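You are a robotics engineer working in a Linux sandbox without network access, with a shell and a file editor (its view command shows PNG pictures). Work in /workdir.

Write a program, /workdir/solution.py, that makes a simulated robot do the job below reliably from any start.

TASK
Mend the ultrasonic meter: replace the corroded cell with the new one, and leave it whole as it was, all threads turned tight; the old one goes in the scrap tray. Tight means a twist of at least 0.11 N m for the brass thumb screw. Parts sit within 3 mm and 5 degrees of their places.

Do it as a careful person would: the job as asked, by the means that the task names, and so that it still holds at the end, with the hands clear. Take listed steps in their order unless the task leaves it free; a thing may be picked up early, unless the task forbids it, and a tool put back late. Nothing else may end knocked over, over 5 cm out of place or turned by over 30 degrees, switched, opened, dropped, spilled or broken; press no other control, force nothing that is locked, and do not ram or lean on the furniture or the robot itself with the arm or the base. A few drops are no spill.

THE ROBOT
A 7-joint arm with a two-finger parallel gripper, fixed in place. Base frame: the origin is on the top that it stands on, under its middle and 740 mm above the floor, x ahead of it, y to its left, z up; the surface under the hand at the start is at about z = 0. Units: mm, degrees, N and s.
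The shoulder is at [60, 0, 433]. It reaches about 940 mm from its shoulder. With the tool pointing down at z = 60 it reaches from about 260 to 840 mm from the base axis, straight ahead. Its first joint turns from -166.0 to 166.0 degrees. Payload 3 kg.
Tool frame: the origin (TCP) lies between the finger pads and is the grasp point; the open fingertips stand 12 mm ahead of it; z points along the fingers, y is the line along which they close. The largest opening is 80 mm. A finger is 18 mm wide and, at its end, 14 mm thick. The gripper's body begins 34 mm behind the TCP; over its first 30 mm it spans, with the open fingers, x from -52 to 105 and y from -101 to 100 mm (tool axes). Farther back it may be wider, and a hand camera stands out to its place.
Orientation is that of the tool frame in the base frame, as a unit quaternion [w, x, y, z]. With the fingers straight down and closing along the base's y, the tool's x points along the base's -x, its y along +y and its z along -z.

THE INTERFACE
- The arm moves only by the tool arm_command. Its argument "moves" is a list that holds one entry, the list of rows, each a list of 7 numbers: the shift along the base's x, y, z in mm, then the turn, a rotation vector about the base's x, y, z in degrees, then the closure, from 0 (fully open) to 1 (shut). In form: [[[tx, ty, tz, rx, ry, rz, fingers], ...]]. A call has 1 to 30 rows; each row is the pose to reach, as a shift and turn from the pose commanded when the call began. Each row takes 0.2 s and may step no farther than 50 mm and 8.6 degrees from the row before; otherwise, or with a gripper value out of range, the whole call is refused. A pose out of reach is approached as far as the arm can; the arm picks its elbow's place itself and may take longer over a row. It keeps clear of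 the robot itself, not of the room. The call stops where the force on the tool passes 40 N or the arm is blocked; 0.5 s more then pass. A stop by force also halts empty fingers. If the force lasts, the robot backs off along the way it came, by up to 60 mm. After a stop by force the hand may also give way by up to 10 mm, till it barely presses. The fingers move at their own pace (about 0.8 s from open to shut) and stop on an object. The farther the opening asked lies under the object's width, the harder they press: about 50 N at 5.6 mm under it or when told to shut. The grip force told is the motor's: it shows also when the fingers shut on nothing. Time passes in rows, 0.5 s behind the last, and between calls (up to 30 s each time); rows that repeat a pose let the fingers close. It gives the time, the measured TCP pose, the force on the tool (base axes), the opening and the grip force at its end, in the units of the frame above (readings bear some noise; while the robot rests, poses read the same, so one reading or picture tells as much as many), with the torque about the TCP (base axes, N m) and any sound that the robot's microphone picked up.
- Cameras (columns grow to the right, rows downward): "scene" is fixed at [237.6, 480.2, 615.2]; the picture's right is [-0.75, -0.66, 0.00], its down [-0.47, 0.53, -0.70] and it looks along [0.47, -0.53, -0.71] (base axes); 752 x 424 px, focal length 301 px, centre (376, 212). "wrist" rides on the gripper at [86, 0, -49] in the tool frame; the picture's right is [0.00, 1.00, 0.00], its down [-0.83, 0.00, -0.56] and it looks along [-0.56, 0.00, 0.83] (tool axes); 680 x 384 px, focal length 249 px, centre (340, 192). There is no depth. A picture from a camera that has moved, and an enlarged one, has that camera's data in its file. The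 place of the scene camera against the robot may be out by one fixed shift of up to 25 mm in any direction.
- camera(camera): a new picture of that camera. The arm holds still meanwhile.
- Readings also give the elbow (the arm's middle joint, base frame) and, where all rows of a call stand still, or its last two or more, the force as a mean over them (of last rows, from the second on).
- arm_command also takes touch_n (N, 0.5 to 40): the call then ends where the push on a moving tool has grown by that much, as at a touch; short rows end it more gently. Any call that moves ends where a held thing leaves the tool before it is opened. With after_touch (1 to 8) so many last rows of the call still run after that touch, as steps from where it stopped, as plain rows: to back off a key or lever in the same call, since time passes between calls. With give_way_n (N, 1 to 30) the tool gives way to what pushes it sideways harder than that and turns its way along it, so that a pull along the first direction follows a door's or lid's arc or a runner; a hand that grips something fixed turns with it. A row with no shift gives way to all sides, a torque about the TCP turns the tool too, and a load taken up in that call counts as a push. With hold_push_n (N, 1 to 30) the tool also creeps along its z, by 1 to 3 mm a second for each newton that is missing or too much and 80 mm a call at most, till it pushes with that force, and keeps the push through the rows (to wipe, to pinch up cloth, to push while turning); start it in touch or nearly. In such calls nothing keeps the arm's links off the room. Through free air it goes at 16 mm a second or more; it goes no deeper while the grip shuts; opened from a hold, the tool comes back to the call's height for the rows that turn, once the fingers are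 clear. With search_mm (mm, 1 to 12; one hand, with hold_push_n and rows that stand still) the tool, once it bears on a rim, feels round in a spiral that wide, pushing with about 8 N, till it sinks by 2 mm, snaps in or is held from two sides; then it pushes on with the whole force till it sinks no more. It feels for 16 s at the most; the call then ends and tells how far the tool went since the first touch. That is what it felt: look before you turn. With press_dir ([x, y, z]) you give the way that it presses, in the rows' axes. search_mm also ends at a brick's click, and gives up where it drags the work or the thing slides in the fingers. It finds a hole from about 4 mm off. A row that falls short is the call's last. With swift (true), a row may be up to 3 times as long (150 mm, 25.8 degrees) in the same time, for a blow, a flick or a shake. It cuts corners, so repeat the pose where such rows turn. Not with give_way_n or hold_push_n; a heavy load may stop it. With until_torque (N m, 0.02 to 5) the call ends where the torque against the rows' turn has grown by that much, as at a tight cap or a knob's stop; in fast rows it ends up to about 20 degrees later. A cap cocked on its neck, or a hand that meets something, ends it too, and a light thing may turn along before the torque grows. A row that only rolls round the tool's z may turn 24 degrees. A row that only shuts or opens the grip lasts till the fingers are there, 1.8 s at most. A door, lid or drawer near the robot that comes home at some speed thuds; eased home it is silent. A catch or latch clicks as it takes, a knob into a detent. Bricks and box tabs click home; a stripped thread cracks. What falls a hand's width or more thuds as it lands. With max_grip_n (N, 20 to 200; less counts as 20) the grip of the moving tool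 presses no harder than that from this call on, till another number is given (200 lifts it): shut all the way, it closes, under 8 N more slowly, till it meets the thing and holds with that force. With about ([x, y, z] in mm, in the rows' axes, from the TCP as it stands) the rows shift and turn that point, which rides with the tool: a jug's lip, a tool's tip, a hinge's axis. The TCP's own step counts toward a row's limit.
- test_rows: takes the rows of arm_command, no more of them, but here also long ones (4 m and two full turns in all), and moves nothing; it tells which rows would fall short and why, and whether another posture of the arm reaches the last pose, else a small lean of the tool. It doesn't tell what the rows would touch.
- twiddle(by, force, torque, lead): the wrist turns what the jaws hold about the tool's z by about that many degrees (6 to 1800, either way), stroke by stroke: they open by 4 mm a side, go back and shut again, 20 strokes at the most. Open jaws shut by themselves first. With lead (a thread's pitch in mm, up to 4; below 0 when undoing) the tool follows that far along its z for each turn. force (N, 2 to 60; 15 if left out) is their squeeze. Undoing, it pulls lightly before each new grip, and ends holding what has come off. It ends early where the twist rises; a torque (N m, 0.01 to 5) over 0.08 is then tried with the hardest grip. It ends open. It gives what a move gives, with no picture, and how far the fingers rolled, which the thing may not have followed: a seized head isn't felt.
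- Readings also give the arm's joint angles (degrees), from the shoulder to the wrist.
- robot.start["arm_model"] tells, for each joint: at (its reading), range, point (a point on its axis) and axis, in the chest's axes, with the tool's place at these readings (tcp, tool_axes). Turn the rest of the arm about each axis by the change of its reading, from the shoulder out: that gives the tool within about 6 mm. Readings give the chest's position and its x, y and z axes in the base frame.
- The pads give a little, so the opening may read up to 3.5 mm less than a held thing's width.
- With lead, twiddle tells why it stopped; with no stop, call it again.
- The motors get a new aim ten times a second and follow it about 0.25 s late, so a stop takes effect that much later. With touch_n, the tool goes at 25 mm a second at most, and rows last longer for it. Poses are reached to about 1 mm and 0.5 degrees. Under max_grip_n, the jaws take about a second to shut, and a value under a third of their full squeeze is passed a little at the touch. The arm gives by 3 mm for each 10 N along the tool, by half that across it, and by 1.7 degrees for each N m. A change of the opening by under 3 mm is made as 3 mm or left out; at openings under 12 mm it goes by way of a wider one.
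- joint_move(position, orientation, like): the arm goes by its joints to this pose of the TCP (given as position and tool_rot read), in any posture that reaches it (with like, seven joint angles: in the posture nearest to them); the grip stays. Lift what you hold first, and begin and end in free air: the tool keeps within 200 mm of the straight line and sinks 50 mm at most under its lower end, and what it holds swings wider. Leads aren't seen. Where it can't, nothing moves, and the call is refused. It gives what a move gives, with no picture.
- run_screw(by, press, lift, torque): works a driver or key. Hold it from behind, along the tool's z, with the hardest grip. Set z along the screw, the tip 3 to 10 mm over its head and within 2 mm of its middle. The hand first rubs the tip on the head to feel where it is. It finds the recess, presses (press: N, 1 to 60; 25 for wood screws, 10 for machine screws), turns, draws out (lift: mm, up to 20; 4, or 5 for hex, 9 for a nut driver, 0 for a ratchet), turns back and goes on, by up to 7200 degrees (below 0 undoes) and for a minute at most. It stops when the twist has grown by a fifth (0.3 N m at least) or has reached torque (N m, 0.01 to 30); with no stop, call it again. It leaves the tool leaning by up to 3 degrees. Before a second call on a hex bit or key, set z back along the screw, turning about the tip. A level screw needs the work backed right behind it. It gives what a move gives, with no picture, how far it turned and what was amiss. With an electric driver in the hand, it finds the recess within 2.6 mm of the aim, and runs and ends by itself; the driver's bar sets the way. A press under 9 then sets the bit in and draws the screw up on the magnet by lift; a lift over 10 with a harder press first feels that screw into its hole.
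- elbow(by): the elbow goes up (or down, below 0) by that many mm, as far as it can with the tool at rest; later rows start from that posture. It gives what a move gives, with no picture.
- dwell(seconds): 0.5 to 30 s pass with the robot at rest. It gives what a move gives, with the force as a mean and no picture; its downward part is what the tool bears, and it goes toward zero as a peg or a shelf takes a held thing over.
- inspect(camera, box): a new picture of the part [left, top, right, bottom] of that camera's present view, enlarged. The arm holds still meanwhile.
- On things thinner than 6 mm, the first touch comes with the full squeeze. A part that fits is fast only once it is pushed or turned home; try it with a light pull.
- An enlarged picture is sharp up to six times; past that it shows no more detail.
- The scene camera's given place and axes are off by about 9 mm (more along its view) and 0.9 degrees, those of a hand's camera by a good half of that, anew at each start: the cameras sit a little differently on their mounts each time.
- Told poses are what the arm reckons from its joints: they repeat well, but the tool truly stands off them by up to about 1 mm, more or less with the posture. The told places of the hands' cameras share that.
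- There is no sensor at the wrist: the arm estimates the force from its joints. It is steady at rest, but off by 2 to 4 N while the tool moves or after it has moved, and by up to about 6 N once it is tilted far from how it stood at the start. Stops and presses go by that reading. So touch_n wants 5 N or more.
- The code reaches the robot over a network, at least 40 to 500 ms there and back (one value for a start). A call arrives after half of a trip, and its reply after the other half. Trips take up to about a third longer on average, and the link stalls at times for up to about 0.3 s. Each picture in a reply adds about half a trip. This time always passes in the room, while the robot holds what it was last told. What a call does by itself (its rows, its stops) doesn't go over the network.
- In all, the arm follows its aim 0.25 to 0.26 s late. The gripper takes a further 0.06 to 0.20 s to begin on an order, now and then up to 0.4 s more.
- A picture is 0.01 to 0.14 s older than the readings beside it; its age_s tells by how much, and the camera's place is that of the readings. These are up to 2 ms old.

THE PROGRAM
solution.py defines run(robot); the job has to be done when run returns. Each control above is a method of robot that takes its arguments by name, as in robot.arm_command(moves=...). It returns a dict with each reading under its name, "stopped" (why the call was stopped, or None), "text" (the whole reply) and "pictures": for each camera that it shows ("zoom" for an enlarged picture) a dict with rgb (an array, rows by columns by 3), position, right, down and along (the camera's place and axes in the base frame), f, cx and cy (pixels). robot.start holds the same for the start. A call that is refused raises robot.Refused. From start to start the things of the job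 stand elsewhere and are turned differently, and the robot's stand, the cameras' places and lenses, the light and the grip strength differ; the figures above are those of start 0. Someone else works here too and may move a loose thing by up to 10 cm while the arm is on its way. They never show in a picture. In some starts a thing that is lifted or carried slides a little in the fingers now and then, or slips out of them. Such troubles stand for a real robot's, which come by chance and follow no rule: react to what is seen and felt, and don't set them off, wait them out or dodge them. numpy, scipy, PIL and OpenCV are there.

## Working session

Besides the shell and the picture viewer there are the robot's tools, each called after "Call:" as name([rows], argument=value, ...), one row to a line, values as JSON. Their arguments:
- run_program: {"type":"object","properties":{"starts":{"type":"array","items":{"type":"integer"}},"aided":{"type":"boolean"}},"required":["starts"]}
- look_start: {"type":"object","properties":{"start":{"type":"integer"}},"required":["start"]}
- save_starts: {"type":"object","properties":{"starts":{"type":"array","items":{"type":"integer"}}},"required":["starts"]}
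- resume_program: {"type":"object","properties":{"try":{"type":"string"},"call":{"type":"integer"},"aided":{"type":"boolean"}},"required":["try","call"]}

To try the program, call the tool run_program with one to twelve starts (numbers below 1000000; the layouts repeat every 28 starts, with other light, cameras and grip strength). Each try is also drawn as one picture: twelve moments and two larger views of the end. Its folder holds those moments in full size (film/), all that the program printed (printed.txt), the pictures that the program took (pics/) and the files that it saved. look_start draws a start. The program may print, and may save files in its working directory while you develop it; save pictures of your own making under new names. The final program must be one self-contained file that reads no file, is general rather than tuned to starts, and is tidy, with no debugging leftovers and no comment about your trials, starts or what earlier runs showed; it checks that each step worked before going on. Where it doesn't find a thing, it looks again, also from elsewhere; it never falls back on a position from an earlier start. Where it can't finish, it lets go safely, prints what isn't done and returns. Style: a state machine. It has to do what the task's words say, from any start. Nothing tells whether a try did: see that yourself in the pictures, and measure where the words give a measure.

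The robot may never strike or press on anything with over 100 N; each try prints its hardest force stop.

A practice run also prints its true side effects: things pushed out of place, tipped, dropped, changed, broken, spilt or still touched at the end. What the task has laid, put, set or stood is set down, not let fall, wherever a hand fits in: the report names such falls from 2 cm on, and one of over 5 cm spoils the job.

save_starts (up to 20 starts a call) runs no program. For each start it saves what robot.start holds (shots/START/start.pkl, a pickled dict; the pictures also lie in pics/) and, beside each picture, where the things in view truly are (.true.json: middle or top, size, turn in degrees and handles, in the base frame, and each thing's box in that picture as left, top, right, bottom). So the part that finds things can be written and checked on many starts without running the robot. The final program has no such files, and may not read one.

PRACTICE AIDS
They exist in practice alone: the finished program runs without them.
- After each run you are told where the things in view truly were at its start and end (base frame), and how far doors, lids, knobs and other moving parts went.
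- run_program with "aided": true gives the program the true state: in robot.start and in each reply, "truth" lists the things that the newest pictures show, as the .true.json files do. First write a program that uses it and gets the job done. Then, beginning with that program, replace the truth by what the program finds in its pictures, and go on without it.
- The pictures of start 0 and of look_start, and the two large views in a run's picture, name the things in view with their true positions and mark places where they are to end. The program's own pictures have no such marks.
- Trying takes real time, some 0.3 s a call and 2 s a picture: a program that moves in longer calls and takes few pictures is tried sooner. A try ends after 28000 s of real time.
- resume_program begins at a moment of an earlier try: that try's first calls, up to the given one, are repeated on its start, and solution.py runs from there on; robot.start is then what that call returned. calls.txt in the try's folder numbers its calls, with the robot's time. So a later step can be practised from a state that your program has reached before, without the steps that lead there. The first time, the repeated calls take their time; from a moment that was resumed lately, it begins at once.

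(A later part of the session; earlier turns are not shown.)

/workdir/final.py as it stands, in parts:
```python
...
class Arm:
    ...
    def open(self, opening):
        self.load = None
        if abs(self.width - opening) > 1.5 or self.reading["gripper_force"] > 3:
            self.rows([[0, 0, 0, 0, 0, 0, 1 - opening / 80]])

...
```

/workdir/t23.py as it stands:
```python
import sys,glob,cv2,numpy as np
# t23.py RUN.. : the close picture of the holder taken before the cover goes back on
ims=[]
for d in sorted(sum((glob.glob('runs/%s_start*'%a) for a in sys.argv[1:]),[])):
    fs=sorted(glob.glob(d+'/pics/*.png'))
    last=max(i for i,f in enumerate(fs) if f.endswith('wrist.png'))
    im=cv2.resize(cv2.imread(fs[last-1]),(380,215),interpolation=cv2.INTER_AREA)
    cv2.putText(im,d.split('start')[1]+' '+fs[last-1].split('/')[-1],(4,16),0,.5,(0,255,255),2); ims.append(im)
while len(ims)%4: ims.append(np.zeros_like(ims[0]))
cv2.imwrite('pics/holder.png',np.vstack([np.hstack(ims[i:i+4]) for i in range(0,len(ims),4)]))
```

Call:
run_program(starts=[7000,7001,7002,7003,7004,7005,7006,7007,7008,7009,7010,7011])

```text
start 7000: the program ran to its end; ended at 579 s after 250 calls; force stops 0; side effects: none; picture: runs/109_start7000/film.png
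truly, at the start (base frame, mm): white battery cover middle [540.0, 192.0, 92.0], turned 180.0 degrees; new cell middle [378.0, 320.0, 9.0], turned -49.0 degrees; brass thumb screw middle [584.0, 192.0, 97.0], turned -180.0 degrees; brass thumb screw middle [496.0, 192.0, 97.0], turned -180.0 degrees; scrap tray top [770.0, 70.0, 4.0], turned 0.0 degrees; leaflet middle [461.0, -140.0, 133.0], turned 178.0 degrees
truly, at the end (base frame, mm): white battery cover middle [540.0, 191.0, 92.0], turned 180.0 degrees; brass thumb screw middle [584.0, 192.0, 97.0], turned -31.0 degrees; brass thumb screw middle [496.0, 192.0, 97.0], turned -29.0 degrees; corroded cell middle [772.0, 70.0, 13.0], turned 180.0 degrees; scrap tray top [770.0, 70.0, 4.0], turned 0.0 degrees; scrap tray middle [770.0, 70.0, 15.0], turned -180.0 degrees; leaflet middle [461.0, -140.0, 133.0], turned 178.0 degrees

start 7001: the program ran to its end; ended at 599 s after 234 calls; force stops 0; side effects: none; picture: runs/109_start7001/film.png
truly, at the start (base frame, mm): white battery cover middle [540.0, 292.0, 92.0], turned 180.0 degrees; new cell middle [358.0, 452.0, 9.0], turned 149.0 degrees; brass thumb screw middle [584.0, 292.0, 97.0], turned -180.0 degrees; brass thumb screw middle [496.0, 292.0, 97.0], turned -180.0 degrees; scrap tray top [770.0, 170.0, 4.0], turned 0.0 degrees; leaflet middle [514.0, -52.0, 133.0], turned -176.0 degrees; scrap tray middle [770.0, 170.0, 15.0], turned 180.0 degrees
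truly, at the end (base frame, mm): white battery cover middle [540.0, 292.0, 92.0], turned -180.0 degrees; brass thumb screw middle [584.0, 292.0, 97.0], turned -29.0 degrees; brass thumb screw middle [496.0, 292.0, 97.0], turned -35.0 degrees; corroded cell middle [770.0, 171.0, 13.0], turned -179.0 degrees; scrap tray top [770.0, 170.0, 4.0], turned 0.0 degrees; scrap tray middle [770.0, 170.0, 15.0], turned 180.0 degrees; leaflet middle [514.0, -52.0, 133.0], turned -176.0 degrees

start 7002: the program ran to its end; ended at 556 s after 235 calls; force stops 0; side effects: none; picture: runs/109_start7002/film.png
truly, at the start (base frame, mm): white battery cover middle [540.0, 292.0, 92.0], turned 180.0 degrees; new cell middle [341.0, 415.0, 9.0], turned -106.0 degrees; brass thumb screw middle [584.0, 292.0, 97.0], turned -180.0 degrees; brass thumb screw middle [496.0, 292.0, 97.0], turned -180.0 degrees; scrap tray top [770.0, 170.0, 4.0], turned 0.0 degrees; leaflet middle [508.0, -28.0, 133.0], turned -172.0 degrees; scrap tray middle [770.0, 170.0, 15.0], turned 180.0 degrees
truly, at the end (base frame, mm): white battery cover middle [540.0, 292.0, 92.0], turned 180.0 degrees; brass thumb screw middle [584.0, 292.0, 97.0], turned -29.0 degrees; brass thumb screw middle [496.0, 292.0, 97.0], turned -26.0 degrees; corroded cell middle [768.0, 172.0, 13.0], turned -179.0 degrees; scrap tray top [770.0, 170.0, 4.0], turned 0.0 degrees; leaflet middle [508.0, -28.0, 133.0], turned -172.0 degrees; scrap tray middle [770.0, 170.0, 15.0], turned -180.0 degrees

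start 7003: the program ran to its end; ended at 528 s after 238 calls; force stops 0; side effects: none; picture: runs/109_start7003/film.png
truly, at the start (base frame, mm): white battery cover middle [490.0, 192.0, 92.0], turned 180.0 degrees; new cell middle [326.0, 258.0, 9.0], turned 14.0 degrees; brass thumb screw middle [534.0, 192.0, 97.0], turned -180.0 degrees; brass thumb screw middle [446.0, 192.0, 97.0], turned -180.0 degrees; scrap tray top [720.0, 70.0, 4.0], turned 0.0 degrees; leaflet middle [439.0, -116.0, 133.0], turned -175.0 degrees; scrap tray middle [720.0, 70.0, 15.0], turned 180.0 degrees
truly, at the end (base frame, mm): white battery cover middle [490.0, 192.0, 92.0], turned -180.0 degrees; brass thumb screw middle [534.0, 192.0, 97.0], turned -23.0 degrees; brass thumb screw middle [446.0, 192.0, 97.0], turned -21.0 degrees; corroded cell middle [718.0, 75.0, 13.0], turned -165.0 degrees; scrap tray top [720.0, 70.0, 4.0], turned 0.0 degrees; leaflet middle [439.0, -116.0, 133.0], turned -175.0 degrees; scrap tray middle [720.0, 70.0, 15.0], turned 180.0 degrees

start 7004: the program ran to its end; ended at 606 s after 250 calls; force stops 0; side effects: none; picture: runs/109_start7004/film.png
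truly, at the start (base frame, mm): white battery cover middle [458.0, 235.0, 92.0], turned -135.0 degrees; new cell middle [250.0, 278.0, 9.0], turned 114.0 degrees; brass thumb screw middle [489.0, 266.0, 97.0], turned -135.0 degrees; brass thumb screw middle [427.0, 204.0, 97.0], turned -135.0 degrees; scrap tray top [707.0, 311.0, 4.0], turned 45.0 degrees
truly, at the end (base frame, mm): white battery cover middle [458.0, 235.0, 92.0], turned -135.0 degrees; brass thumb screw middle [489.0, 266.0, 97.0], turned 15.0 degrees; brass thumb screw middle [427.0, 204.0, 97.0], turned 12.0 degrees; corroded cell middle [705.0, 311.0, 13.0], turned -136.0 degrees; scrap tray top [707.0, 311.0, 4.0], turned 45.0 degrees; scrap tray middle [707.0, 311.0, 15.0], turned -135.0 degrees; leaflet middle [703.0, 11.0, 133.0], turned -139.0 degrees

start 7005: the program ran to its end; ended at 595 s after 235 calls; force stops 0; side effects: none; picture: runs/109_start7005/film.png
truly, at the start (base frame, mm): white battery cover middle [440.0, 292.0, 92.0], turned 180.0 degrees; new cell middle [250.0, 325.0, 11.0], turned -118.0 degrees; brass thumb screw middle [484.0, 292.0, 97.0], turned -180.0 degrees; brass thumb screw middle [396.0, 292.0, 97.0], turned -180.0 degrees; scrap tray top [670.0, 170.0, 4.0], turned 0.0 degrees; leaflet middle [507.0, -43.0, 133.0], turned -177.0 degrees; scrap tray middle [670.0, 170.0, 15.0], turned 180.0 degrees
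truly, at the end (base frame, mm): white battery cover middle [440.0, 292.0, 92.0], turned 180.0 degrees; brass thumb screw middle [484.0, 292.0, 97.0], turned -32.0 degrees; brass thumb screw middle [396.0, 292.0, 97.0], turned -43.0 degrees; corroded cell middle [669.0, 170.0, 13.0], turned -179.0 degrees; scrap tray top [670.0, 170.0, 4.0], turned 0.0 degrees; scrap tray middle [670.0, 170.0, 15.0], turned 180.0 degrees; leaflet middle [507.0, -43.0, 133.0], turned -177.0 degrees

start 7006: the program ran to its end; ended at 578 s after 239 calls; force stops 0; side effects: none; picture: runs/109_start7006/film.png
truly, at the start (base frame, mm): white battery cover middle [105.0, 588.0, 92.0], turned -135.0 degrees; new cell middle [4.0, 472.0, 13.0], turned 16.0 degrees; brass thumb screw middle [136.0, 619.0, 97.0], turned -135.0 degrees; brass thumb screw middle [74.0, 557.0, 97.0], turned -135.0 degrees; scrap tray top [354.0, 664.0, 4.0], turned 45.0 degrees; leaflet middle [409.0, 417.0, 133.0], turned -131.0 degrees; scrap tray middle [354.0, 664.0, 15.0], turned -135.0 degrees
truly, at the end (base frame, mm): white battery cover middle [105.0, 588.0, 92.0], turned -135.0 degrees; brass thumb screw middle [136.0, 619.0, 97.0], turned 16.0 degrees; brass thumb screw middle [74.0, 557.0, 97.0], turned 17.0 degrees; corroded cell middle [355.0, 666.0, 13.0], turned -135.0 degrees; scrap tray middle [354.0, 664.0, 15.0], turned -135.0 degrees; leaflet middle [409.0, 417.0, 133.0], turned -131.0 degrees

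start 7007: the program ran to its end; ended at 717 s after 280 calls; force stops 0; side effects: none; picture: runs/109_start7007/film.png
truly, at the start (base frame, mm): white battery cover middle [105.0, 588.0, 92.0], turned -135.0 degrees; new cell middle [110.0, 457.0, 9.0], turned -146.0 degrees; brass thumb screw middle [136.0, 619.0, 97.0], turned -135.0 degrees; brass thumb screw middle [74.0, 557.0, 97.0], turned -135.0 degrees; scrap tray top [354.0, 665.0, 4.0], turned 45.0 degrees; leaflet middle [231.0, 378.0, 133.0], turned -131.0 degrees; scrap tray middle [354.0, 665.0, 15.0], turned -135.0 degrees
truly, at the end (base frame, mm): white battery cover middle [105.0, 589.0, 92.0], turned -135.0 degrees; brass thumb screw middle [136.0, 619.0, 97.0], turned 17.0 degrees; brass thumb screw middle [74.0, 557.0, 97.0], turned 16.0 degrees; corroded cell middle [362.0, 670.0, 13.0], turned 135.0 degrees; scrap tray top [354.0, 665.0, 4.0], turned 45.0 degrees; leaflet middle [231.0, 378.0, 133.0], turned -131.0 degrees; scrap tray middle [354.0, 665.0, 15.0], turned -135.0 degrees

start 7008: the program ran to its end; ended at 550 s after 235 calls; force stops 0; side effects: none; picture: runs/109_start7008/film.png
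truly, at the start (base frame, mm): white battery cover middle [518.0, -105.0, 92.0], turned 135.0 degrees; new cell middle [369.0, -46.0, 9.0], turned -173.0 degrees; brass thumb screw middle [549.0, -136.0, 97.0], turned 135.0 degrees; brass thumb screw middle [486.0, -74.0, 97.0], turned 135.0 degrees; scrap tray top [594.0, -354.0, 4.0], turned -45.0 degrees; leaflet middle [330.0, -374.0, 133.0], turned 127.0 degrees; scrap tray middle [594.0, -354.0, 15.0], turned 135.0 degrees
truly, at the end (base frame, mm): white battery cover middle [518.0, -104.0, 92.0], turned 135.0 degrees; brass thumb screw middle [549.0, -136.0, 97.0], turned -72.0 degrees; brass thumb screw middle [486.0, -74.0, 97.0], turned -72.0 degrees; corroded cell middle [593.0, -352.0, 13.0], turned 136.0 degrees; scrap tray top [594.0, -354.0, 4.0], turned -45.0 degrees; leaflet middle [330.0, -374.0, 133.0], turned 127.0 degrees; scrap tray middle [594.0, -354.0, 15.0], turned 135.0 degrees

start 7009: the program ran to its end; ended at 550 s after 238 calls; force stops 0; side effects: none; picture: runs/109_start7009/film.png
truly, at the start (base frame, mm): white battery cover middle [490.0, 292.0, 92.0], turned 180.0 degrees; new cell middle [310.0, 410.0, 9.0], turned -10.0 degrees; brass thumb screw middle [534.0, 292.0, 97.0], turned -180.0 degrees; brass thumb screw middle [446.0, 292.0, 97.0], turned -180.0 degrees; scrap tray top [720.0, 170.0, 4.0], turned 0.0 degrees; leaflet middle [448.0, -46.0, 133.0], turned -177.0 degrees; scrap tray middle [720.0, 170.0, 15.0], turned 180.0 degrees
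truly, at the end (base frame, mm): white battery cover middle [490.0, 292.0, 92.0], turned -180.0 degrees; brass thumb screw middle [534.0, 292.0, 97.0], turned -28.0 degrees; brass thumb screw middle [446.0, 292.0, 97.0], turned -34.0 degrees; corroded cell middle [719.0, 154.0, 13.0], turned -180.0 degrees; scrap tray top [720.0, 170.0, 4.0], turned 0.0 degrees; scrap tray middle [720.0, 170.0, 15.0], turned 180.0 degrees; leaflet middle [448.0, -46.0, 133.0], turned -177.0 degrees

start 7010: the program ran to its end; ended at 562 s after 235 calls; force stops 0; side effects: none; picture: runs/109_start7010/film.png
truly, at the start (base frame, mm): white battery cover middle [490.0, 342.0, 92.0], turned 180.0 degrees; new cell middle [331.0, 400.0, 9.0], turned -146.0 degrees; brass thumb screw middle [534.0, 342.0, 97.0], turned -180.0 degrees; brass thumb screw middle [446.0, 342.0, 97.0], turned -180.0 degrees; scrap tray top [720.0, 220.0, 4.0], turned 0.0 degrees; leaflet middle [616.0, 12.0, 133.0], turned 177.0 degrees; scrap tray middle [720.0, 220.0, 15.0], turned 180.0 degrees
truly, at the end (base frame, mm): white battery cover middle [489.0, 342.0, 92.0], turned 180.0 degrees; brass thumb screw middle [534.0, 342.0, 97.0], turned -28.0 degrees; brass thumb screw middle [446.0, 342.0, 97.0], turned -30.0 degrees; corroded cell middle [720.0, 226.0, 13.0], turned -179.0 degrees; scrap tray top [720.0, 220.0, 4.0], turned 0.0 degrees; scrap tray middle [720.0, 220.0, 15.0], turned 180.0 degrees; leaflet middle [616.0, 12.0, 133.0], turned 177.0 degrees

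start 7011: the program ran to its end; ended at 555 s after 234 calls; force stops 0; side effects: none; picture: runs/109_start7011/film.png
truly, at the start (base frame, mm): white battery cover middle [158.0, 490.0, 92.0], turned -90.0 degrees; new cell middle [184.0, 333.0, 12.0], turned -27.0 degrees; brass thumb screw middle [158.0, 534.0, 97.0], turned -90.0 degrees; brass thumb screw middle [158.0, 446.0, 97.0], turned -90.0 degrees; scrap tray top [280.0, 720.0, 4.0], turned 90.0 degrees; leaflet middle [476.0, 431.0, 133.0], turned -81.0 degrees
truly, at the end (base frame, mm): white battery cover middle [159.0, 490.0, 92.0], turned -90.0 degrees; brass thumb screw middle [158.0, 534.0, 97.0], turned 64.0 degrees; brass thumb screw middle [158.0, 446.0, 97.0], turned 59.0 degrees; corroded cell middle [278.0, 719.0, 13.0], turned -90.0 degrees; scrap tray top [280.0, 720.0, 4.0], turned 90.0 degrees; leaflet middle [476.0, 431.0, 133.0], turned -81.0 degrees; scrap tray middle [280.0, 720.0, 15.0], turned -90.0 degrees
```

```bash
cd /workdir && cp solution.py final.py; cat runs/109_*/printed.txt | head; python3 t23.py 109
```

```text
(no output)
```

View /workdir/pics/holder.png

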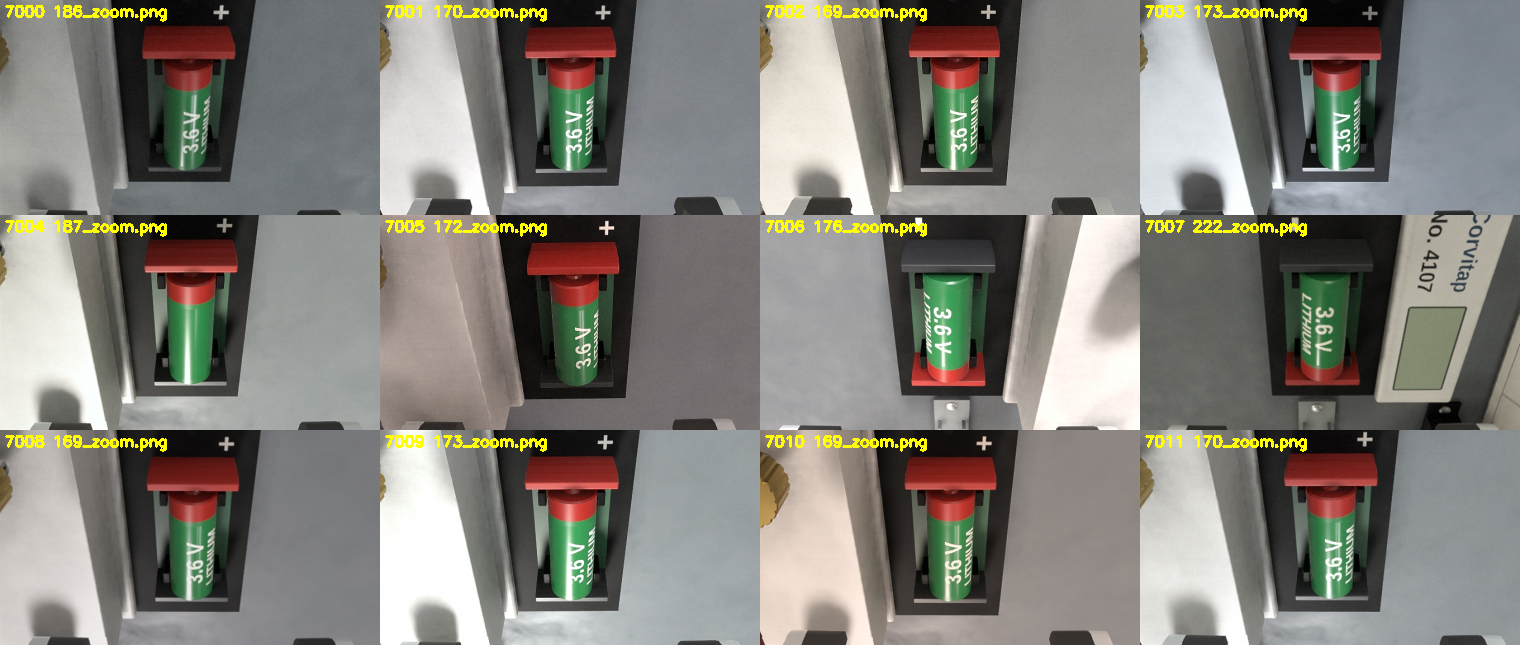

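Call:
run_program(starts=[7012,7013,7014,7015,7016,7017,7018,7019,7020,7021,7022,7023])

```text
start 7012: the program ran to its end; ended at 565 s after 237 calls; force stops 0; side effects: none; picture: runs/110_start7012/film.png
truly, at the start (base frame, mm): white battery cover middle [588.0, -104.0, 92.0], turned 135.0 degrees; new cell middle [507.0, 23.0, 11.0], turned 6.0 degrees; brass thumb screw middle [619.0, -136.0, 97.0], turned 135.0 degrees; brass thumb screw middle [557.0, -73.0, 97.0], turned 135.0 degrees; scrap tray top [665.0, -353.0, 4.0], turned -45.0 degrees
truly, at the end (base frame, mm): white battery cover middle [589.0, -105.0, 92.0], turned 135.0 degrees; brass thumb screw middle [619.0, -136.0, 97.0], turned -77.0 degrees; brass thumb screw middle [557.0, -73.0, 97.0], turned -79.0 degrees; corroded cell middle [668.0, -348.0, 13.0], turned 136.0 degrees; scrap tray top [665.0, -353.0, 4.0], turned -45.0 degrees; scrap tray middle [665.0, -353.0, 15.0], turned 135.0 degrees; leaflet middle [441.0, -408.0, 133.0], turned 128.0 degrees

start 7013: the program ran to its end; ended at 648 s after 238 calls; force stops 0; side effects: none; picture: runs/110_start7013/film.png
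truly, at the start (base frame, mm): white battery cover middle [458.0, 305.0, 92.0], turned -135.0 degrees; new cell middle [284.0, 197.0, 9.0], turned 94.0 degrees; brass thumb screw middle [489.0, 337.0, 97.0], turned -135.0 degrees; brass thumb screw middle [427.0, 274.0, 97.0], turned -135.0 degrees; scrap tray top [707.0, 382.0, 4.0], turned 45.0 degrees
truly, at the end (base frame, mm): white battery cover middle [459.0, 305.0, 92.0], turned -135.0 degrees; brass thumb screw middle [489.0, 337.0, 97.0], turned 15.0 degrees; brass thumb screw middle [427.0, 274.0, 97.0], turned 15.0 degrees; corroded cell middle [704.0, 383.0, 13.0], turned -135.0 degrees; scrap tray top [707.0, 382.0, 4.0], turned 45.0 degrees; leaflet middle [581.0, 24.0, 133.0], turned -127.0 degrees; scrap tray middle [707.0, 382.0, 15.0], turned -135.0 degrees

start 7014: the program ran to its end; ended at 590 s after 214 calls; force stops 0; side effects: none; picture: runs/110_start7014/film.png
truly, at the start (base frame, mm): white battery cover middle [158.0, 490.0, 92.0], turned -90.0 degrees; new cell middle [64.0, 401.0, 9.0], turned 21.0 degrees; brass thumb screw middle [158.0, 534.0, 97.0], turned -90.0 degrees; brass thumb screw middle [158.0, 446.0, 97.0], turned -90.0 degrees; scrap tray top [280.0, 720.0, 4.0], turned 90.0 degrees; leaflet middle [493.0, 520.0, 133.0], turned -96.0 degrees
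truly, at the end (base frame, mm): white battery cover middle [157.0, 490.0, 92.0], turned -91.0 degrees; brass thumb screw middle [158.0, 534.0, 97.0], turned 59.0 degrees; brass thumb screw middle [158.0, 446.0, 97.0], turned 42.0 degrees; corroded cell middle [279.0, 697.0, 13.0], turned -90.0 degrees; scrap tray top [280.0, 720.0, 4.0], turned 90.0 degrees; scrap tray middle [280.0, 720.0, 15.0], turned -90.0 degrees; leaflet middle [493.0, 520.0, 133.0], turned -96.0 degrees

start 7015: the program ran to its end; ended at 570 s after 239 calls; force stops 0; side effects: none; picture: runs/110_start7015/film.png
truly, at the start (base frame, mm): white battery cover middle [211.0, 482.0, 92.0], turned -135.0 degrees; new cell middle [44.0, 313.0, 13.0], turned 43.0 degrees; brass thumb screw middle [242.0, 513.0, 97.0], turned -135.0 degrees; brass thumb screw middle [180.0, 451.0, 97.0], turned -135.0 degrees; scrap tray top [460.0, 559.0, 4.0], turned 45.0 degrees
truly, at the end (base frame, mm): white battery cover middle [211.0, 482.0, 92.0], turned -135.0 degrees; brass thumb screw middle [242.0, 513.0, 97.0], turned 16.0 degrees; brass thumb screw middle [180.0, 451.0, 97.0], turned 15.0 degrees; corroded cell middle [459.0, 559.0, 13.0], turned -135.0 degrees; scrap tray top [460.0, 559.0, 4.0], turned 45.0 degrees; scrap tray middle [460.0, 559.0, 15.0], turned -135.0 degrees; leaflet middle [411.0, 208.0, 133.0], turned -136.0 degrees

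start 7016: the program ran to its end; ended at 591 s after 236 calls; force stops 0; side effects: none; picture: runs/110_start7016/film.png
truly, at the start (base frame, mm): white battery cover middle [490.0, 342.0, 92.0], turned 180.0 degrees; new cell middle [360.0, 445.0, 9.0], turned 6.0 degrees; brass thumb screw middle [534.0, 342.0, 97.0], turned -180.0 degrees; brass thumb screw middle [446.0, 342.0, 97.0], turned -180.0 degrees; scrap tray top [720.0, 220.0, 4.0], turned 0.0 degrees; leaflet middle [614.0, -19.0, 133.0], turned -179.0 degrees; scrap tray middle [720.0, 220.0, 15.0], turned 180.0 degrees
truly, at the end (base frame, mm): white battery cover middle [490.0, 342.0, 92.0], turned -180.0 degrees; brass thumb screw middle [534.0, 342.0, 97.0], turned -27.0 degrees; brass thumb screw middle [446.0, 342.0, 97.0], turned -29.0 degrees; corroded cell middle [719.0, 219.0, 13.0], turned -180.0 degrees; scrap tray top [720.0, 220.0, 4.0], turned 0.0 degrees; scrap tray middle [720.0, 220.0, 15.0], turned 180.0 degrees; leaflet middle [614.0, -19.0, 133.0], turned -179.0 degrees

start 7017: the program ran to its end; ended at 580 s after 236 calls; force stops 0; side effects: none; picture: runs/110_start7017/film.png
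truly, at the start (base frame, mm): white battery cover middle [320.0, 402.0, 92.0], turned 45.0 degrees; new cell middle [386.0, 543.0, 9.0], turned 104.0 degrees; brass thumb screw middle [288.0, 371.0, 97.0], turned 45.0 degrees; brass thumb screw middle [351.0, 433.0, 97.0], turned 45.0 degrees; scrap tray top [371.0, 316.0, 4.0], turned 54.0 degrees; leaflet middle [121.0, 619.0, 133.0], turned 42.0 degrees; scrap tray middle [371.0, 316.0, 15.0], turned -126.0 degrees
truly, at the end (base frame, mm): white battery cover middle [319.0, 402.0, 92.0], turned 45.0 degrees; brass thumb screw middle [288.0, 371.0, 97.0], turned -172.0 degrees; brass thumb screw middle [351.0, 433.0, 97.0], turned -164.0 degrees; corroded cell middle [373.0, 314.0, 13.0], turned 101.0 degrees; scrap tray top [371.0, 316.0, 4.0], turned 54.0 degrees; scrap tray middle [371.0, 316.0, 15.0], turned -126.0 degrees; leaflet middle [121.0, 619.0, 133.0], turned 42.0 degrees

start 7018: the program ran to its end; ended at 585 s after 236 calls; force stops 0; side effects: none; picture: runs/110_start7018/film.png
truly, at the start (base frame, mm): white battery cover middle [208.0, 440.0, 92.0], turned -90.0 degrees; new cell middle [340.0, 328.0, 9.0], turned -165.0 degrees; brass thumb screw middle [208.0, 484.0, 97.0], turned -90.0 degrees; brass thumb screw middle [208.0, 396.0, 97.0], turned -90.0 degrees; scrap tray top [330.0, 670.0, 4.0], turned 90.0 degrees; leaflet middle [495.0, 499.0, 133.0], turned -90.0 degrees; scrap tray middle [330.0, 670.0, 15.0], turned -90.0 degrees
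truly, at the end (base frame, mm): white battery cover middle [209.0, 440.0, 92.0], turned -90.0 degrees; brass thumb screw middle [208.0, 484.0, 97.0], turned 59.0 degrees; brass thumb screw middle [208.0, 396.0, 97.0], turned 57.0 degrees; corroded cell middle [328.0, 671.0, 13.0], turned -151.0 degrees; scrap tray top [330.0, 670.0, 4.0], turned 90.0 degrees; leaflet middle [495.0, 499.0, 133.0], turned -90.0 degrees; scrap tray middle [330.0, 670.0, 15.0], turned -90.0 degrees

start 7019: the program ran to its end; ended at 676 s after 237 calls; force stops 0; side effects: none; picture: runs/110_start7019/film.png
truly, at the start (base frame, mm): white battery cover middle [540.0, 342.0, 92.0], turned 180.0 degrees; new cell middle [467.0, 517.0, 9.0], turned -103.0 degrees; brass thumb screw middle [584.0, 342.0, 97.0], turned -180.0 degrees; brass thumb screw middle [496.0, 342.0, 97.0], turned -180.0 degrees; scrap tray top [770.0, 220.0, 4.0], turned 0.0 degrees
truly, at the end (base frame, mm): white battery cover middle [540.0, 342.0, 92.0], turned -180.0 degrees; brass thumb screw middle [584.0, 342.0, 97.0], turned -24.0 degrees; brass thumb screw middle [496.0, 342.0, 97.0], turned -32.0 degrees; corroded cell middle [769.0, 221.0, 13.0], turned -180.0 degrees; scrap tray top [770.0, 220.0, 4.0], turned 0.0 degrees; leaflet middle [433.0, 50.0, 133.0], turned 166.0 degrees; scrap tray middle [770.0, 220.0, 15.0], turned -180.0 degrees

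start 7020: the program ran to its end; ended at 688 s after 251 calls; force stops 0; side effects: none; picture: runs/110_start7020/film.png
truly, at the start (base frame, mm): white battery cover middle [540.0, 242.0, 92.0], turned 180.0 degrees; new cell middle [408.0, 41.0, 9.0], turned -4.0 degrees; brass thumb screw middle [584.0, 242.0, 97.0], turned -180.0 degrees; brass thumb screw middle [496.0, 242.0, 97.0], turned -180.0 degrees; scrap tray top [770.0, 120.0, 4.0], turned 0.0 degrees
truly, at the end (base frame, mm): white battery cover middle [540.0, 242.0, 92.0], turned -180.0 degrees; brass thumb screw middle [584.0, 242.0, 97.0], turned -30.0 degrees; brass thumb screw middle [496.0, 242.0, 97.0], turned -33.0 degrees; corroded cell middle [768.0, 119.0, 13.0], turned 180.0 degrees; scrap tray top [770.0, 120.0, 4.0], turned 0.0 degrees; scrap tray middle [770.0, 120.0, 15.0], turned -180.0 degrees; leaflet middle [514.0, -116.0, 133.0], turned 177.0 degrees

start 7021: the program ran to its end; ended at 549 s after 237 calls; force stops 0; side effects: none; picture: runs/110_start7021/film.png
truly, at the start (base frame, mm): white battery cover middle [540.0, 242.0, 92.0], turned 180.0 degrees; new cell middle [437.0, 338.0, 9.0], turned 164.0 degrees; brass thumb screw middle [584.0, 242.0, 97.0], turned -180.0 degrees; brass thumb screw middle [496.0, 242.0, 97.0], turned -180.0 degrees; scrap tray top [770.0, 120.0, 4.0], turned 0.0 degrees; leaflet middle [635.0, -67.0, 133.0], turned -176.0 degrees; scrap tray middle [770.0, 120.0, 15.0], turned 180.0 degrees
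truly, at the end (base frame, mm): white battery cover middle [540.0, 242.0, 92.0], turned 180.0 degrees; brass thumb screw middle [584.0, 242.0, 97.0], turned -30.0 degrees; brass thumb screw middle [496.0, 242.0, 97.0], turned -33.0 degrees; corroded cell middle [760.0, 111.0, 13.0], turned 136.0 degrees; scrap tray top [770.0, 120.0, 4.0], turned 0.0 degrees; leaflet middle [635.0, -67.0, 133.0], turned -176.0 degrees; scrap tray middle [770.0, 120.0, 15.0], turned -180.0 degrees

start 7022: the program ran to its end; ended at 567 s after 248 calls; force stops 0; side effects: none; picture: runs/110_start7022/film.png
truly, at the start (base frame, mm): white battery cover middle [342.0, -540.0, 92.0], turned 90.0 degrees; new cell middle [347.0, -392.0, 13.0], turned -92.0 degrees; brass thumb screw middle [342.0, -584.0, 97.0], turned 90.0 degrees; brass thumb screw middle [342.0, -496.0, 97.0], turned 90.0 degrees; scrap tray top [220.0, -770.0, 4.0], turned -90.0 degrees; leaflet middle [18.0, -486.0, 133.0], turned 90.0 degrees
truly, at the end (base frame, mm): white battery cover middle [342.0, -540.0, 92.0], turned 90.0 degrees; brass thumb screw middle [342.0, -584.0, 97.0], turned -119.0 degrees; brass thumb screw middle [342.0, -496.0, 97.0], turned -121.0 degrees; corroded cell middle [220.0, -747.0, 13.0], turned 89.0 degrees; scrap tray top [220.0, -770.0, 4.0], turned -90.0 degrees; leaflet middle [18.0, -486.0, 133.0], turned 90.0 degrees; scrap tray middle [220.0, -770.0, 15.0], turned 90.0 degrees

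start 7023: the program ran to its end; ended at 526 s after 235 calls; force stops 0; side effects: none; picture: runs/110_start7023/film.png
truly, at the start (base frame, mm): white battery cover middle [490.0, 342.0, 92.0], turned 180.0 degrees; new cell middle [290.0, 459.0, 9.0], turned -85.0 degrees; brass thumb screw middle [534.0, 342.0, 97.0], turned -180.0 degrees; brass thumb screw middle [446.0, 342.0, 97.0], turned -180.0 degrees; scrap tray top [556.0, 439.0, 4.0], turned -10.0 degrees; leaflet middle [393.0, 101.0, 133.0], turned -169.0 degrees; scrap tray middle [556.0, 439.0, 15.0], turned 170.0 degrees
truly, at the end (base frame, mm): white battery cover middle [490.0, 342.0, 92.0], turned -180.0 degrees; brass thumb screw middle [534.0, 342.0, 97.0], turned -27.0 degrees; brass thumb screw middle [446.0, 342.0, 97.0], turned -32.0 degrees; corroded cell middle [557.0, 438.0, 13.0], turned -71.0 degrees; scrap tray top [556.0, 439.0, 4.0], turned -10.0 degrees; scrap tray middle [556.0, 439.0, 15.0], turned 170.0 degrees; leaflet middle [393.0, 101.0, 133.0], turned -169.0 degrees
```

```bash
cd /workdir && cat runs/110_*/printed.txt | head; python3 t23.py 110; for s in 7014 7015; do awk '{print $4}' runs/110_start$s/calls.txt | uniq -c | awk '{printf "%s%s ", substr($2,1,3), $1}'; echo; grep -n twiddle runs/110_start$s/calls.txt; done; tail -75 runs/110_start7014/calls.txt | awk '{printf "%s:%s:%s ", $1,$2,substr($4,1,3)}'; cat x_probe.py
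```

```text
arm2 cam1 arm1 cam1 arm1 cam1 arm1 cam1 arm1 cam1 arm1 ins1 arm1 ins1 arm1 ins1 arm1 ins1 arm1 ins1 arm58 ins1 arm5 ins1 arm2 ins1 arm2 ins1 arm2 ins1 arm4 ins1 arm6 cam1 arm5 ins1 arm1 cam1 arm2 ins1 arm6 ins1 arm1 ins1 arm1 ins1 arm11 ins1 arm1 cam1 arm1 ins1 arm5 ins1 arm6 cam1 arm1 ins1 arm25 twi1 arm22 twi1 arm5 
186:186 463.9 s twiddle
209:209 578.4 s twiddle
arm2 cam1 arm1 cam1 arm1 cam1 arm1 cam1 arm1 cam1 arm1 ins1 arm1 ins1 arm1 elb1 ins1 arm1 elb1 ins1 arm1 ins1 arm58 ins1 arm5 ins1 arm2 ins1 arm2 ins1 arm2 ins1 arm4 ins1 arm6 cam1 arm5 ins1 arm1 cam1 arm2 ins1 arm7 ins1 arm1 ins1 arm1 ins1 arm10 ins1 arm1 cam1 arm1 ins1 arm5 ins1 arm2 ins1 arm2 ins1 arm2 ins1 arm4 ins1 arm43 twi1 arm22 twi1 arm5 
211:211 477.1 s twiddle
234:234 560.1 s twiddle
140:310.6:arm 141:310.8:ins 142:313.8:arm 143:314.0:cam 144:319.1:arm 145:319.3:ins 146:321.0:arm 147:322.8:arm 148:324.6:arm 149:326.5:arm 150:327.7:arm 151:328.0:ins 152:332.3:arm 153:336.4:arm 154:337.6:arm 155:339.3:arm 156:340.4:arm 157:342.3:arm 158:342.4:cam 159:347.4:arm 160:347.6:ins 161:349.2:arm 162:351.3:arm 163:352.9:arm 164:354.6:arm 165:355.7:arm 166:357.2:arm 167:358.3:arm 168:359.3:arm 169:364.6:arm 170:366.9:arm 171:368.6:arm 172:374.1:arm 173:375.8:arm 174:381.2:arm 175:382.7:arm 176:388.2:arm 177:389.7:arm 178:395.1:arm 179:396.6:arm 180:402.2:arm 181:403.7:arm 182:409.2:arm 183:410.7:arm 184:416.2:arm 185:418.8:arm 186:463.9:twi 187:465.1:arm 188:468.2:arm 189:469.3:arm 190:470.4:arm 191:475.7:arm 192:478.3:arm 193:480.6:arm 194:482.3:arm 195:487.7:arm 196:489.2:arm 197:494.7:arm 198:496.1:arm 199:501.6:arm 200:503.0:arm 201:508.5:arm 202:510.0:arm 203:515.4:arm 204:516.9:arm 205:522.4:arm 206:523.9:arm 207:529.4:arm 208:532.0:arm 209:578.4:twi 210:579.6:arm 211:582.7:arm 212:583.8:arm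 213:584.9:arm 214:590.2:arm 
def run(robot):
    def screws():
        d=robot.camera(camera='wrist'); return d,[t for t in d['truth'] if 'screw' in t['name']]
    d,ts=screws()
    robot.start['pictures']=d['pictures']
    arm=Arm(robot); arm.closure=1-arm.width/80
    print([(t['centre'],t['yaw']) for t in ts])
    for t in ts:
        x,y,_=t['centre']; goal=tool_at((x,y,DECK_Z+COVER_HEIGHT+14.3),-100)
        arm.open(30); arm.move(raised(goal,40)); arm.feel(goal,9)
        for tq in (0.11,0.13,0.15):
            w=arm.twiddle(by=360,force=15,torque=tq,lead=0.7)
            print('  ',tq,w.split('chest axes')[1].split('\n',1)[1:],[(s['centre'],s['yaw']) for s in screws()[1]])
        arm.open(30); arm.move(raised(goal,60))
```

View /workdir/pics/holder.png

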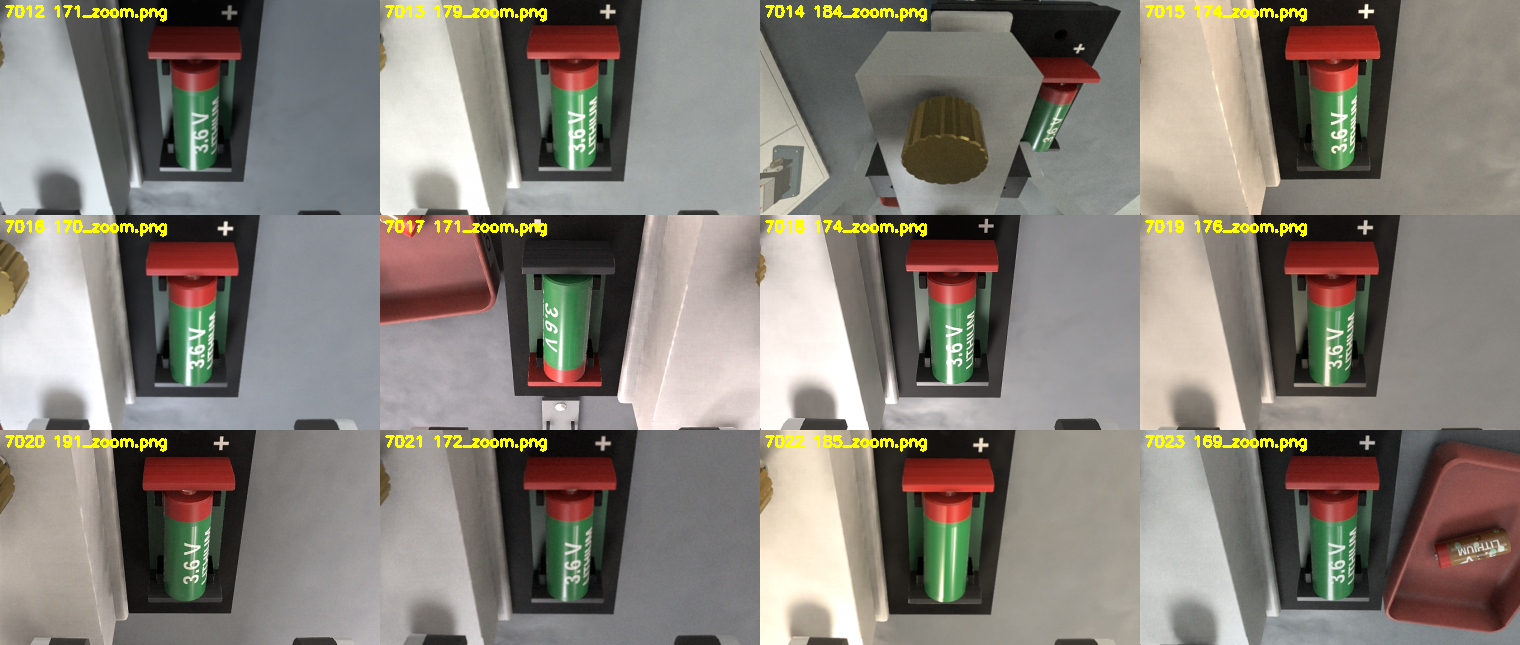

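View /workdir/runs/110_start7014/film.png

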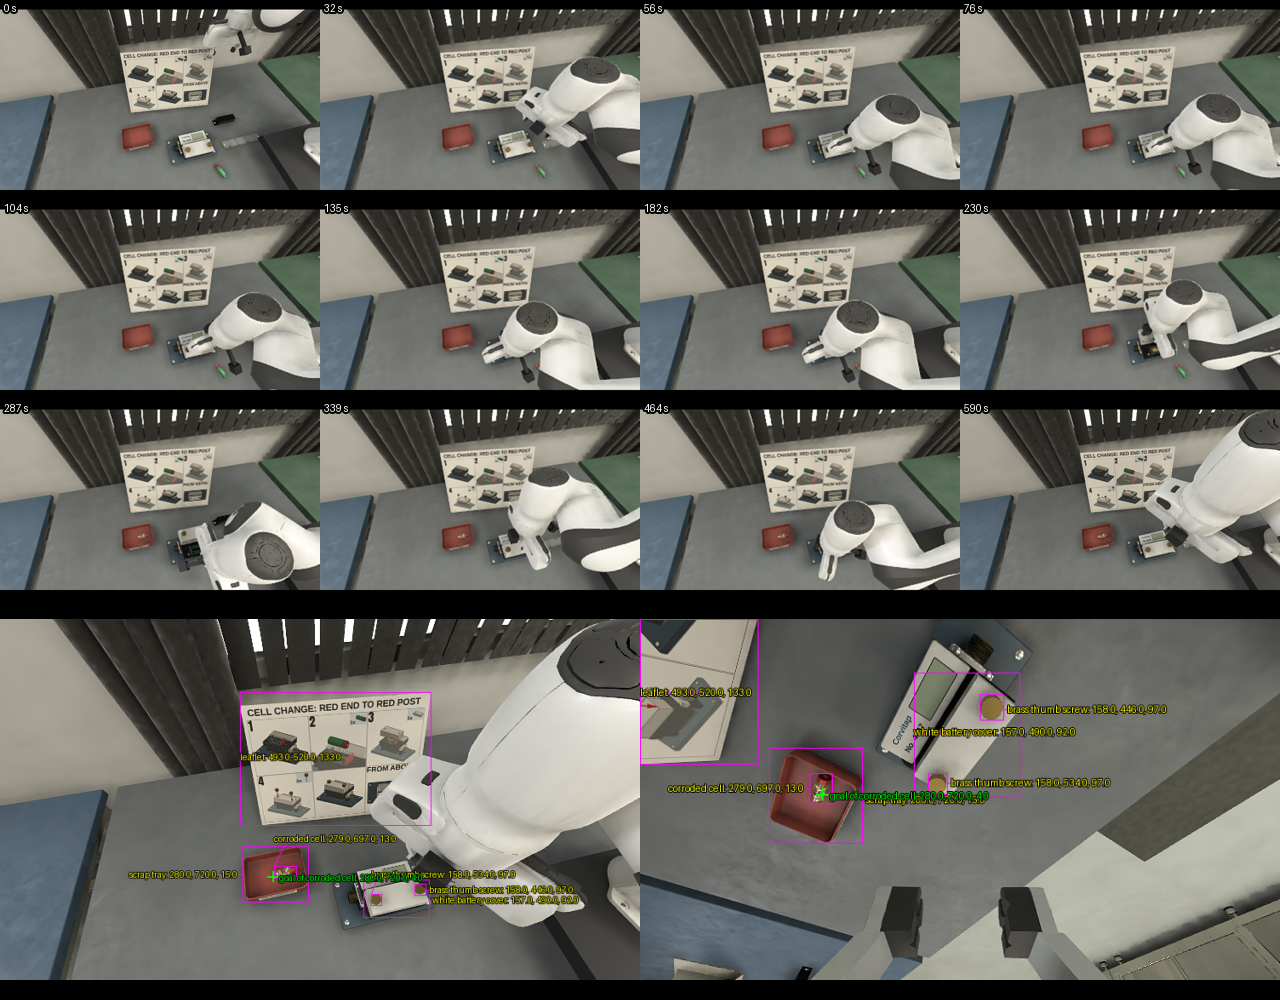

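```bash
cd /workdir; cat final.py x_probe.py > solution.py
```

```text
(no output)
```

Call:
resume_program(try="110_start7014", call=214, aided=true)

```text
start 7014: the program ran to its end; ended at 699 s after 22 calls; force stops 0; side effects: none; picture: runs/111_start7014/film.png
truly, at the start (base frame, mm): white battery cover middle [158.0, 490.0, 92.0], turned -90.0 degrees; new cell middle [64.0, 401.0, 9.0], turned 21.0 degrees; brass thumb screw middle [158.0, 534.0, 97.0], turned -90.0 degrees; brass thumb screw middle [158.0, 446.0, 97.0], turned -90.0 degrees; scrap tray top [280.0, 720.0, 4.0], turned 90.0 degrees; leaflet middle [493.0, 520.0, 133.0], turned -96.0 degrees
truly, at the end (base frame, mm): white battery cover middle [157.0, 490.0, 92.0], turned -91.0 degrees; brass thumb screw middle [158.0, 534.0, 97.0], turned 58.0 degrees; brass thumb screw middle [158.0, 446.0, 97.0], turned 40.0 degrees; corroded cell middle [279.0, 697.0, 13.0], turned -90.0 degrees; scrap tray top [280.0, 720.0, 4.0], turned 90.0 degrees; scrap tray middle [280.0, 720.0, 15.0], turned -90.0 degrees; leaflet middle [493.0, 520.0, 133.0], turned -96.0 degrees
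[([158.0, 534.0, 97.0], 59.0), ([158.0, 446.0, 97.0], 42.0)]
   0.11 ['fingers rolled: 0.0\nstrokes: 2\nstopped: the twist at the wrist rose to the torque asked for'] [([158.0, 534.0, 97.0], 59.0), ([158.0, 446.0, 97.0], 42.0)]
   0.13 ['fingers rolled: 16.0\nstrokes: 2\nstopped: the twist at the wrist rose to the torque asked for'] [([158.0, 534.0, 97.0], 58.0), ([158.0, 446.0, 97.0], 42.0)]
   0.15 ['fingers rolled: 22.0\nstrokes: 2\nstopped: the twist at the wrist rose to the torque asked for'] [([158.0, 534.0, 97.0], 58.0), ([158.0, 446.0, 97.0], 42.0)]
   0.11 ['fingers rolled: 2.0\nstrokes: 2\nstopped: the twist at the wrist rose to the torque asked for'] [([158.0, 534.0, 97.0], 58.0), ([158.0, 446.0, 97.0], 42.0)]
   0.13 ['fingers rolled: 2.0\nstrokes: 2\nstopped: the twist at the wrist rose to the torque asked for'] [([158.0, 534.0, 97.0], 58.0), ([158.0, 446.0, 97.0], 42.0)]
   0.15 ['fingers rolled: 185.0\nstrokes: 4\nstopped: the twist at the wrist rose to the torque asked for'] [([158.0, 534.0, 97.0], 58.0), ([158.0, 446.0, 97.0], 40.0)]
```

```bash
cd /workdir && cp final.py solution.py && md5sum final.py solution.py bak/cand_2200.py && wc -l solution.py && python3 -c "import ast;ast.parse(open('solution.py').read());print('ok')" && grep -nE "open\(|pickle|imwrite|\.save\(|truth|np\.load" solution.py; awk 'length>120' solution.py | wc -l; cat t23.py
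```

```text
0457063e7f60029ae1d655676d29a595  final.py
0457063e7f60029ae1d655676d29a595  solution.py
0457063e7f60029ae1d655676d29a595  bak/cand_2200.py
1785 solution.py
ok
1006:    def open(self, opening):
1272:        self.arm.open(opening)
1354:        self.arm.open(30)
1378:        arm.open(28)
1424:                arm.open(30)
1449:        arm.open(COVER_OPENING)
1587:        arm.open(grasp.opening if grasp else 50)
1608:        arm.open(grasp.opening)
1618:        self.arm.open(25)
1656:        self.arm.open(COVER_OPENING)
1704:        arm.open(6)
1709:        arm.open(COVER_OPENING)
1723:            arm.open(np.clip(arm.width + 9, 25, 80))
1754:                arm.open(min(arm.width + 10, 80))
0
import sys,glob,cv2,numpy as np
# t23.py RUN.. : the close picture of the holder taken before the cover goes back on
ims=[]
for d in sorted(sum((glob.glob('runs/%s_start*'%a) for a in sys.argv[1:]),[])):
    fs=sorted(glob.glob(d+'/pics/*.png'))
    last=max(i for i,f in enumerate(fs) if f.endswith('wrist.png'))
    im=cv2.resize(cv2.imread(fs[last-1]),(380,215),interpolation=cv2.INTER_AREA)
    cv2.putText(im,d.split('start')[1]+' '+fs[last-1].split('/')[-1],(4,16),0,.5,(0,255,255),2); ims.append(im)
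while len(ims)%4: ims.append(np.zeros_like(ims[0]))
cv2.imwrite('pics/holder.png',np.vstack([np.hstack(ims[i:i+4]) for i in range(0,len(ims),4)]))
```

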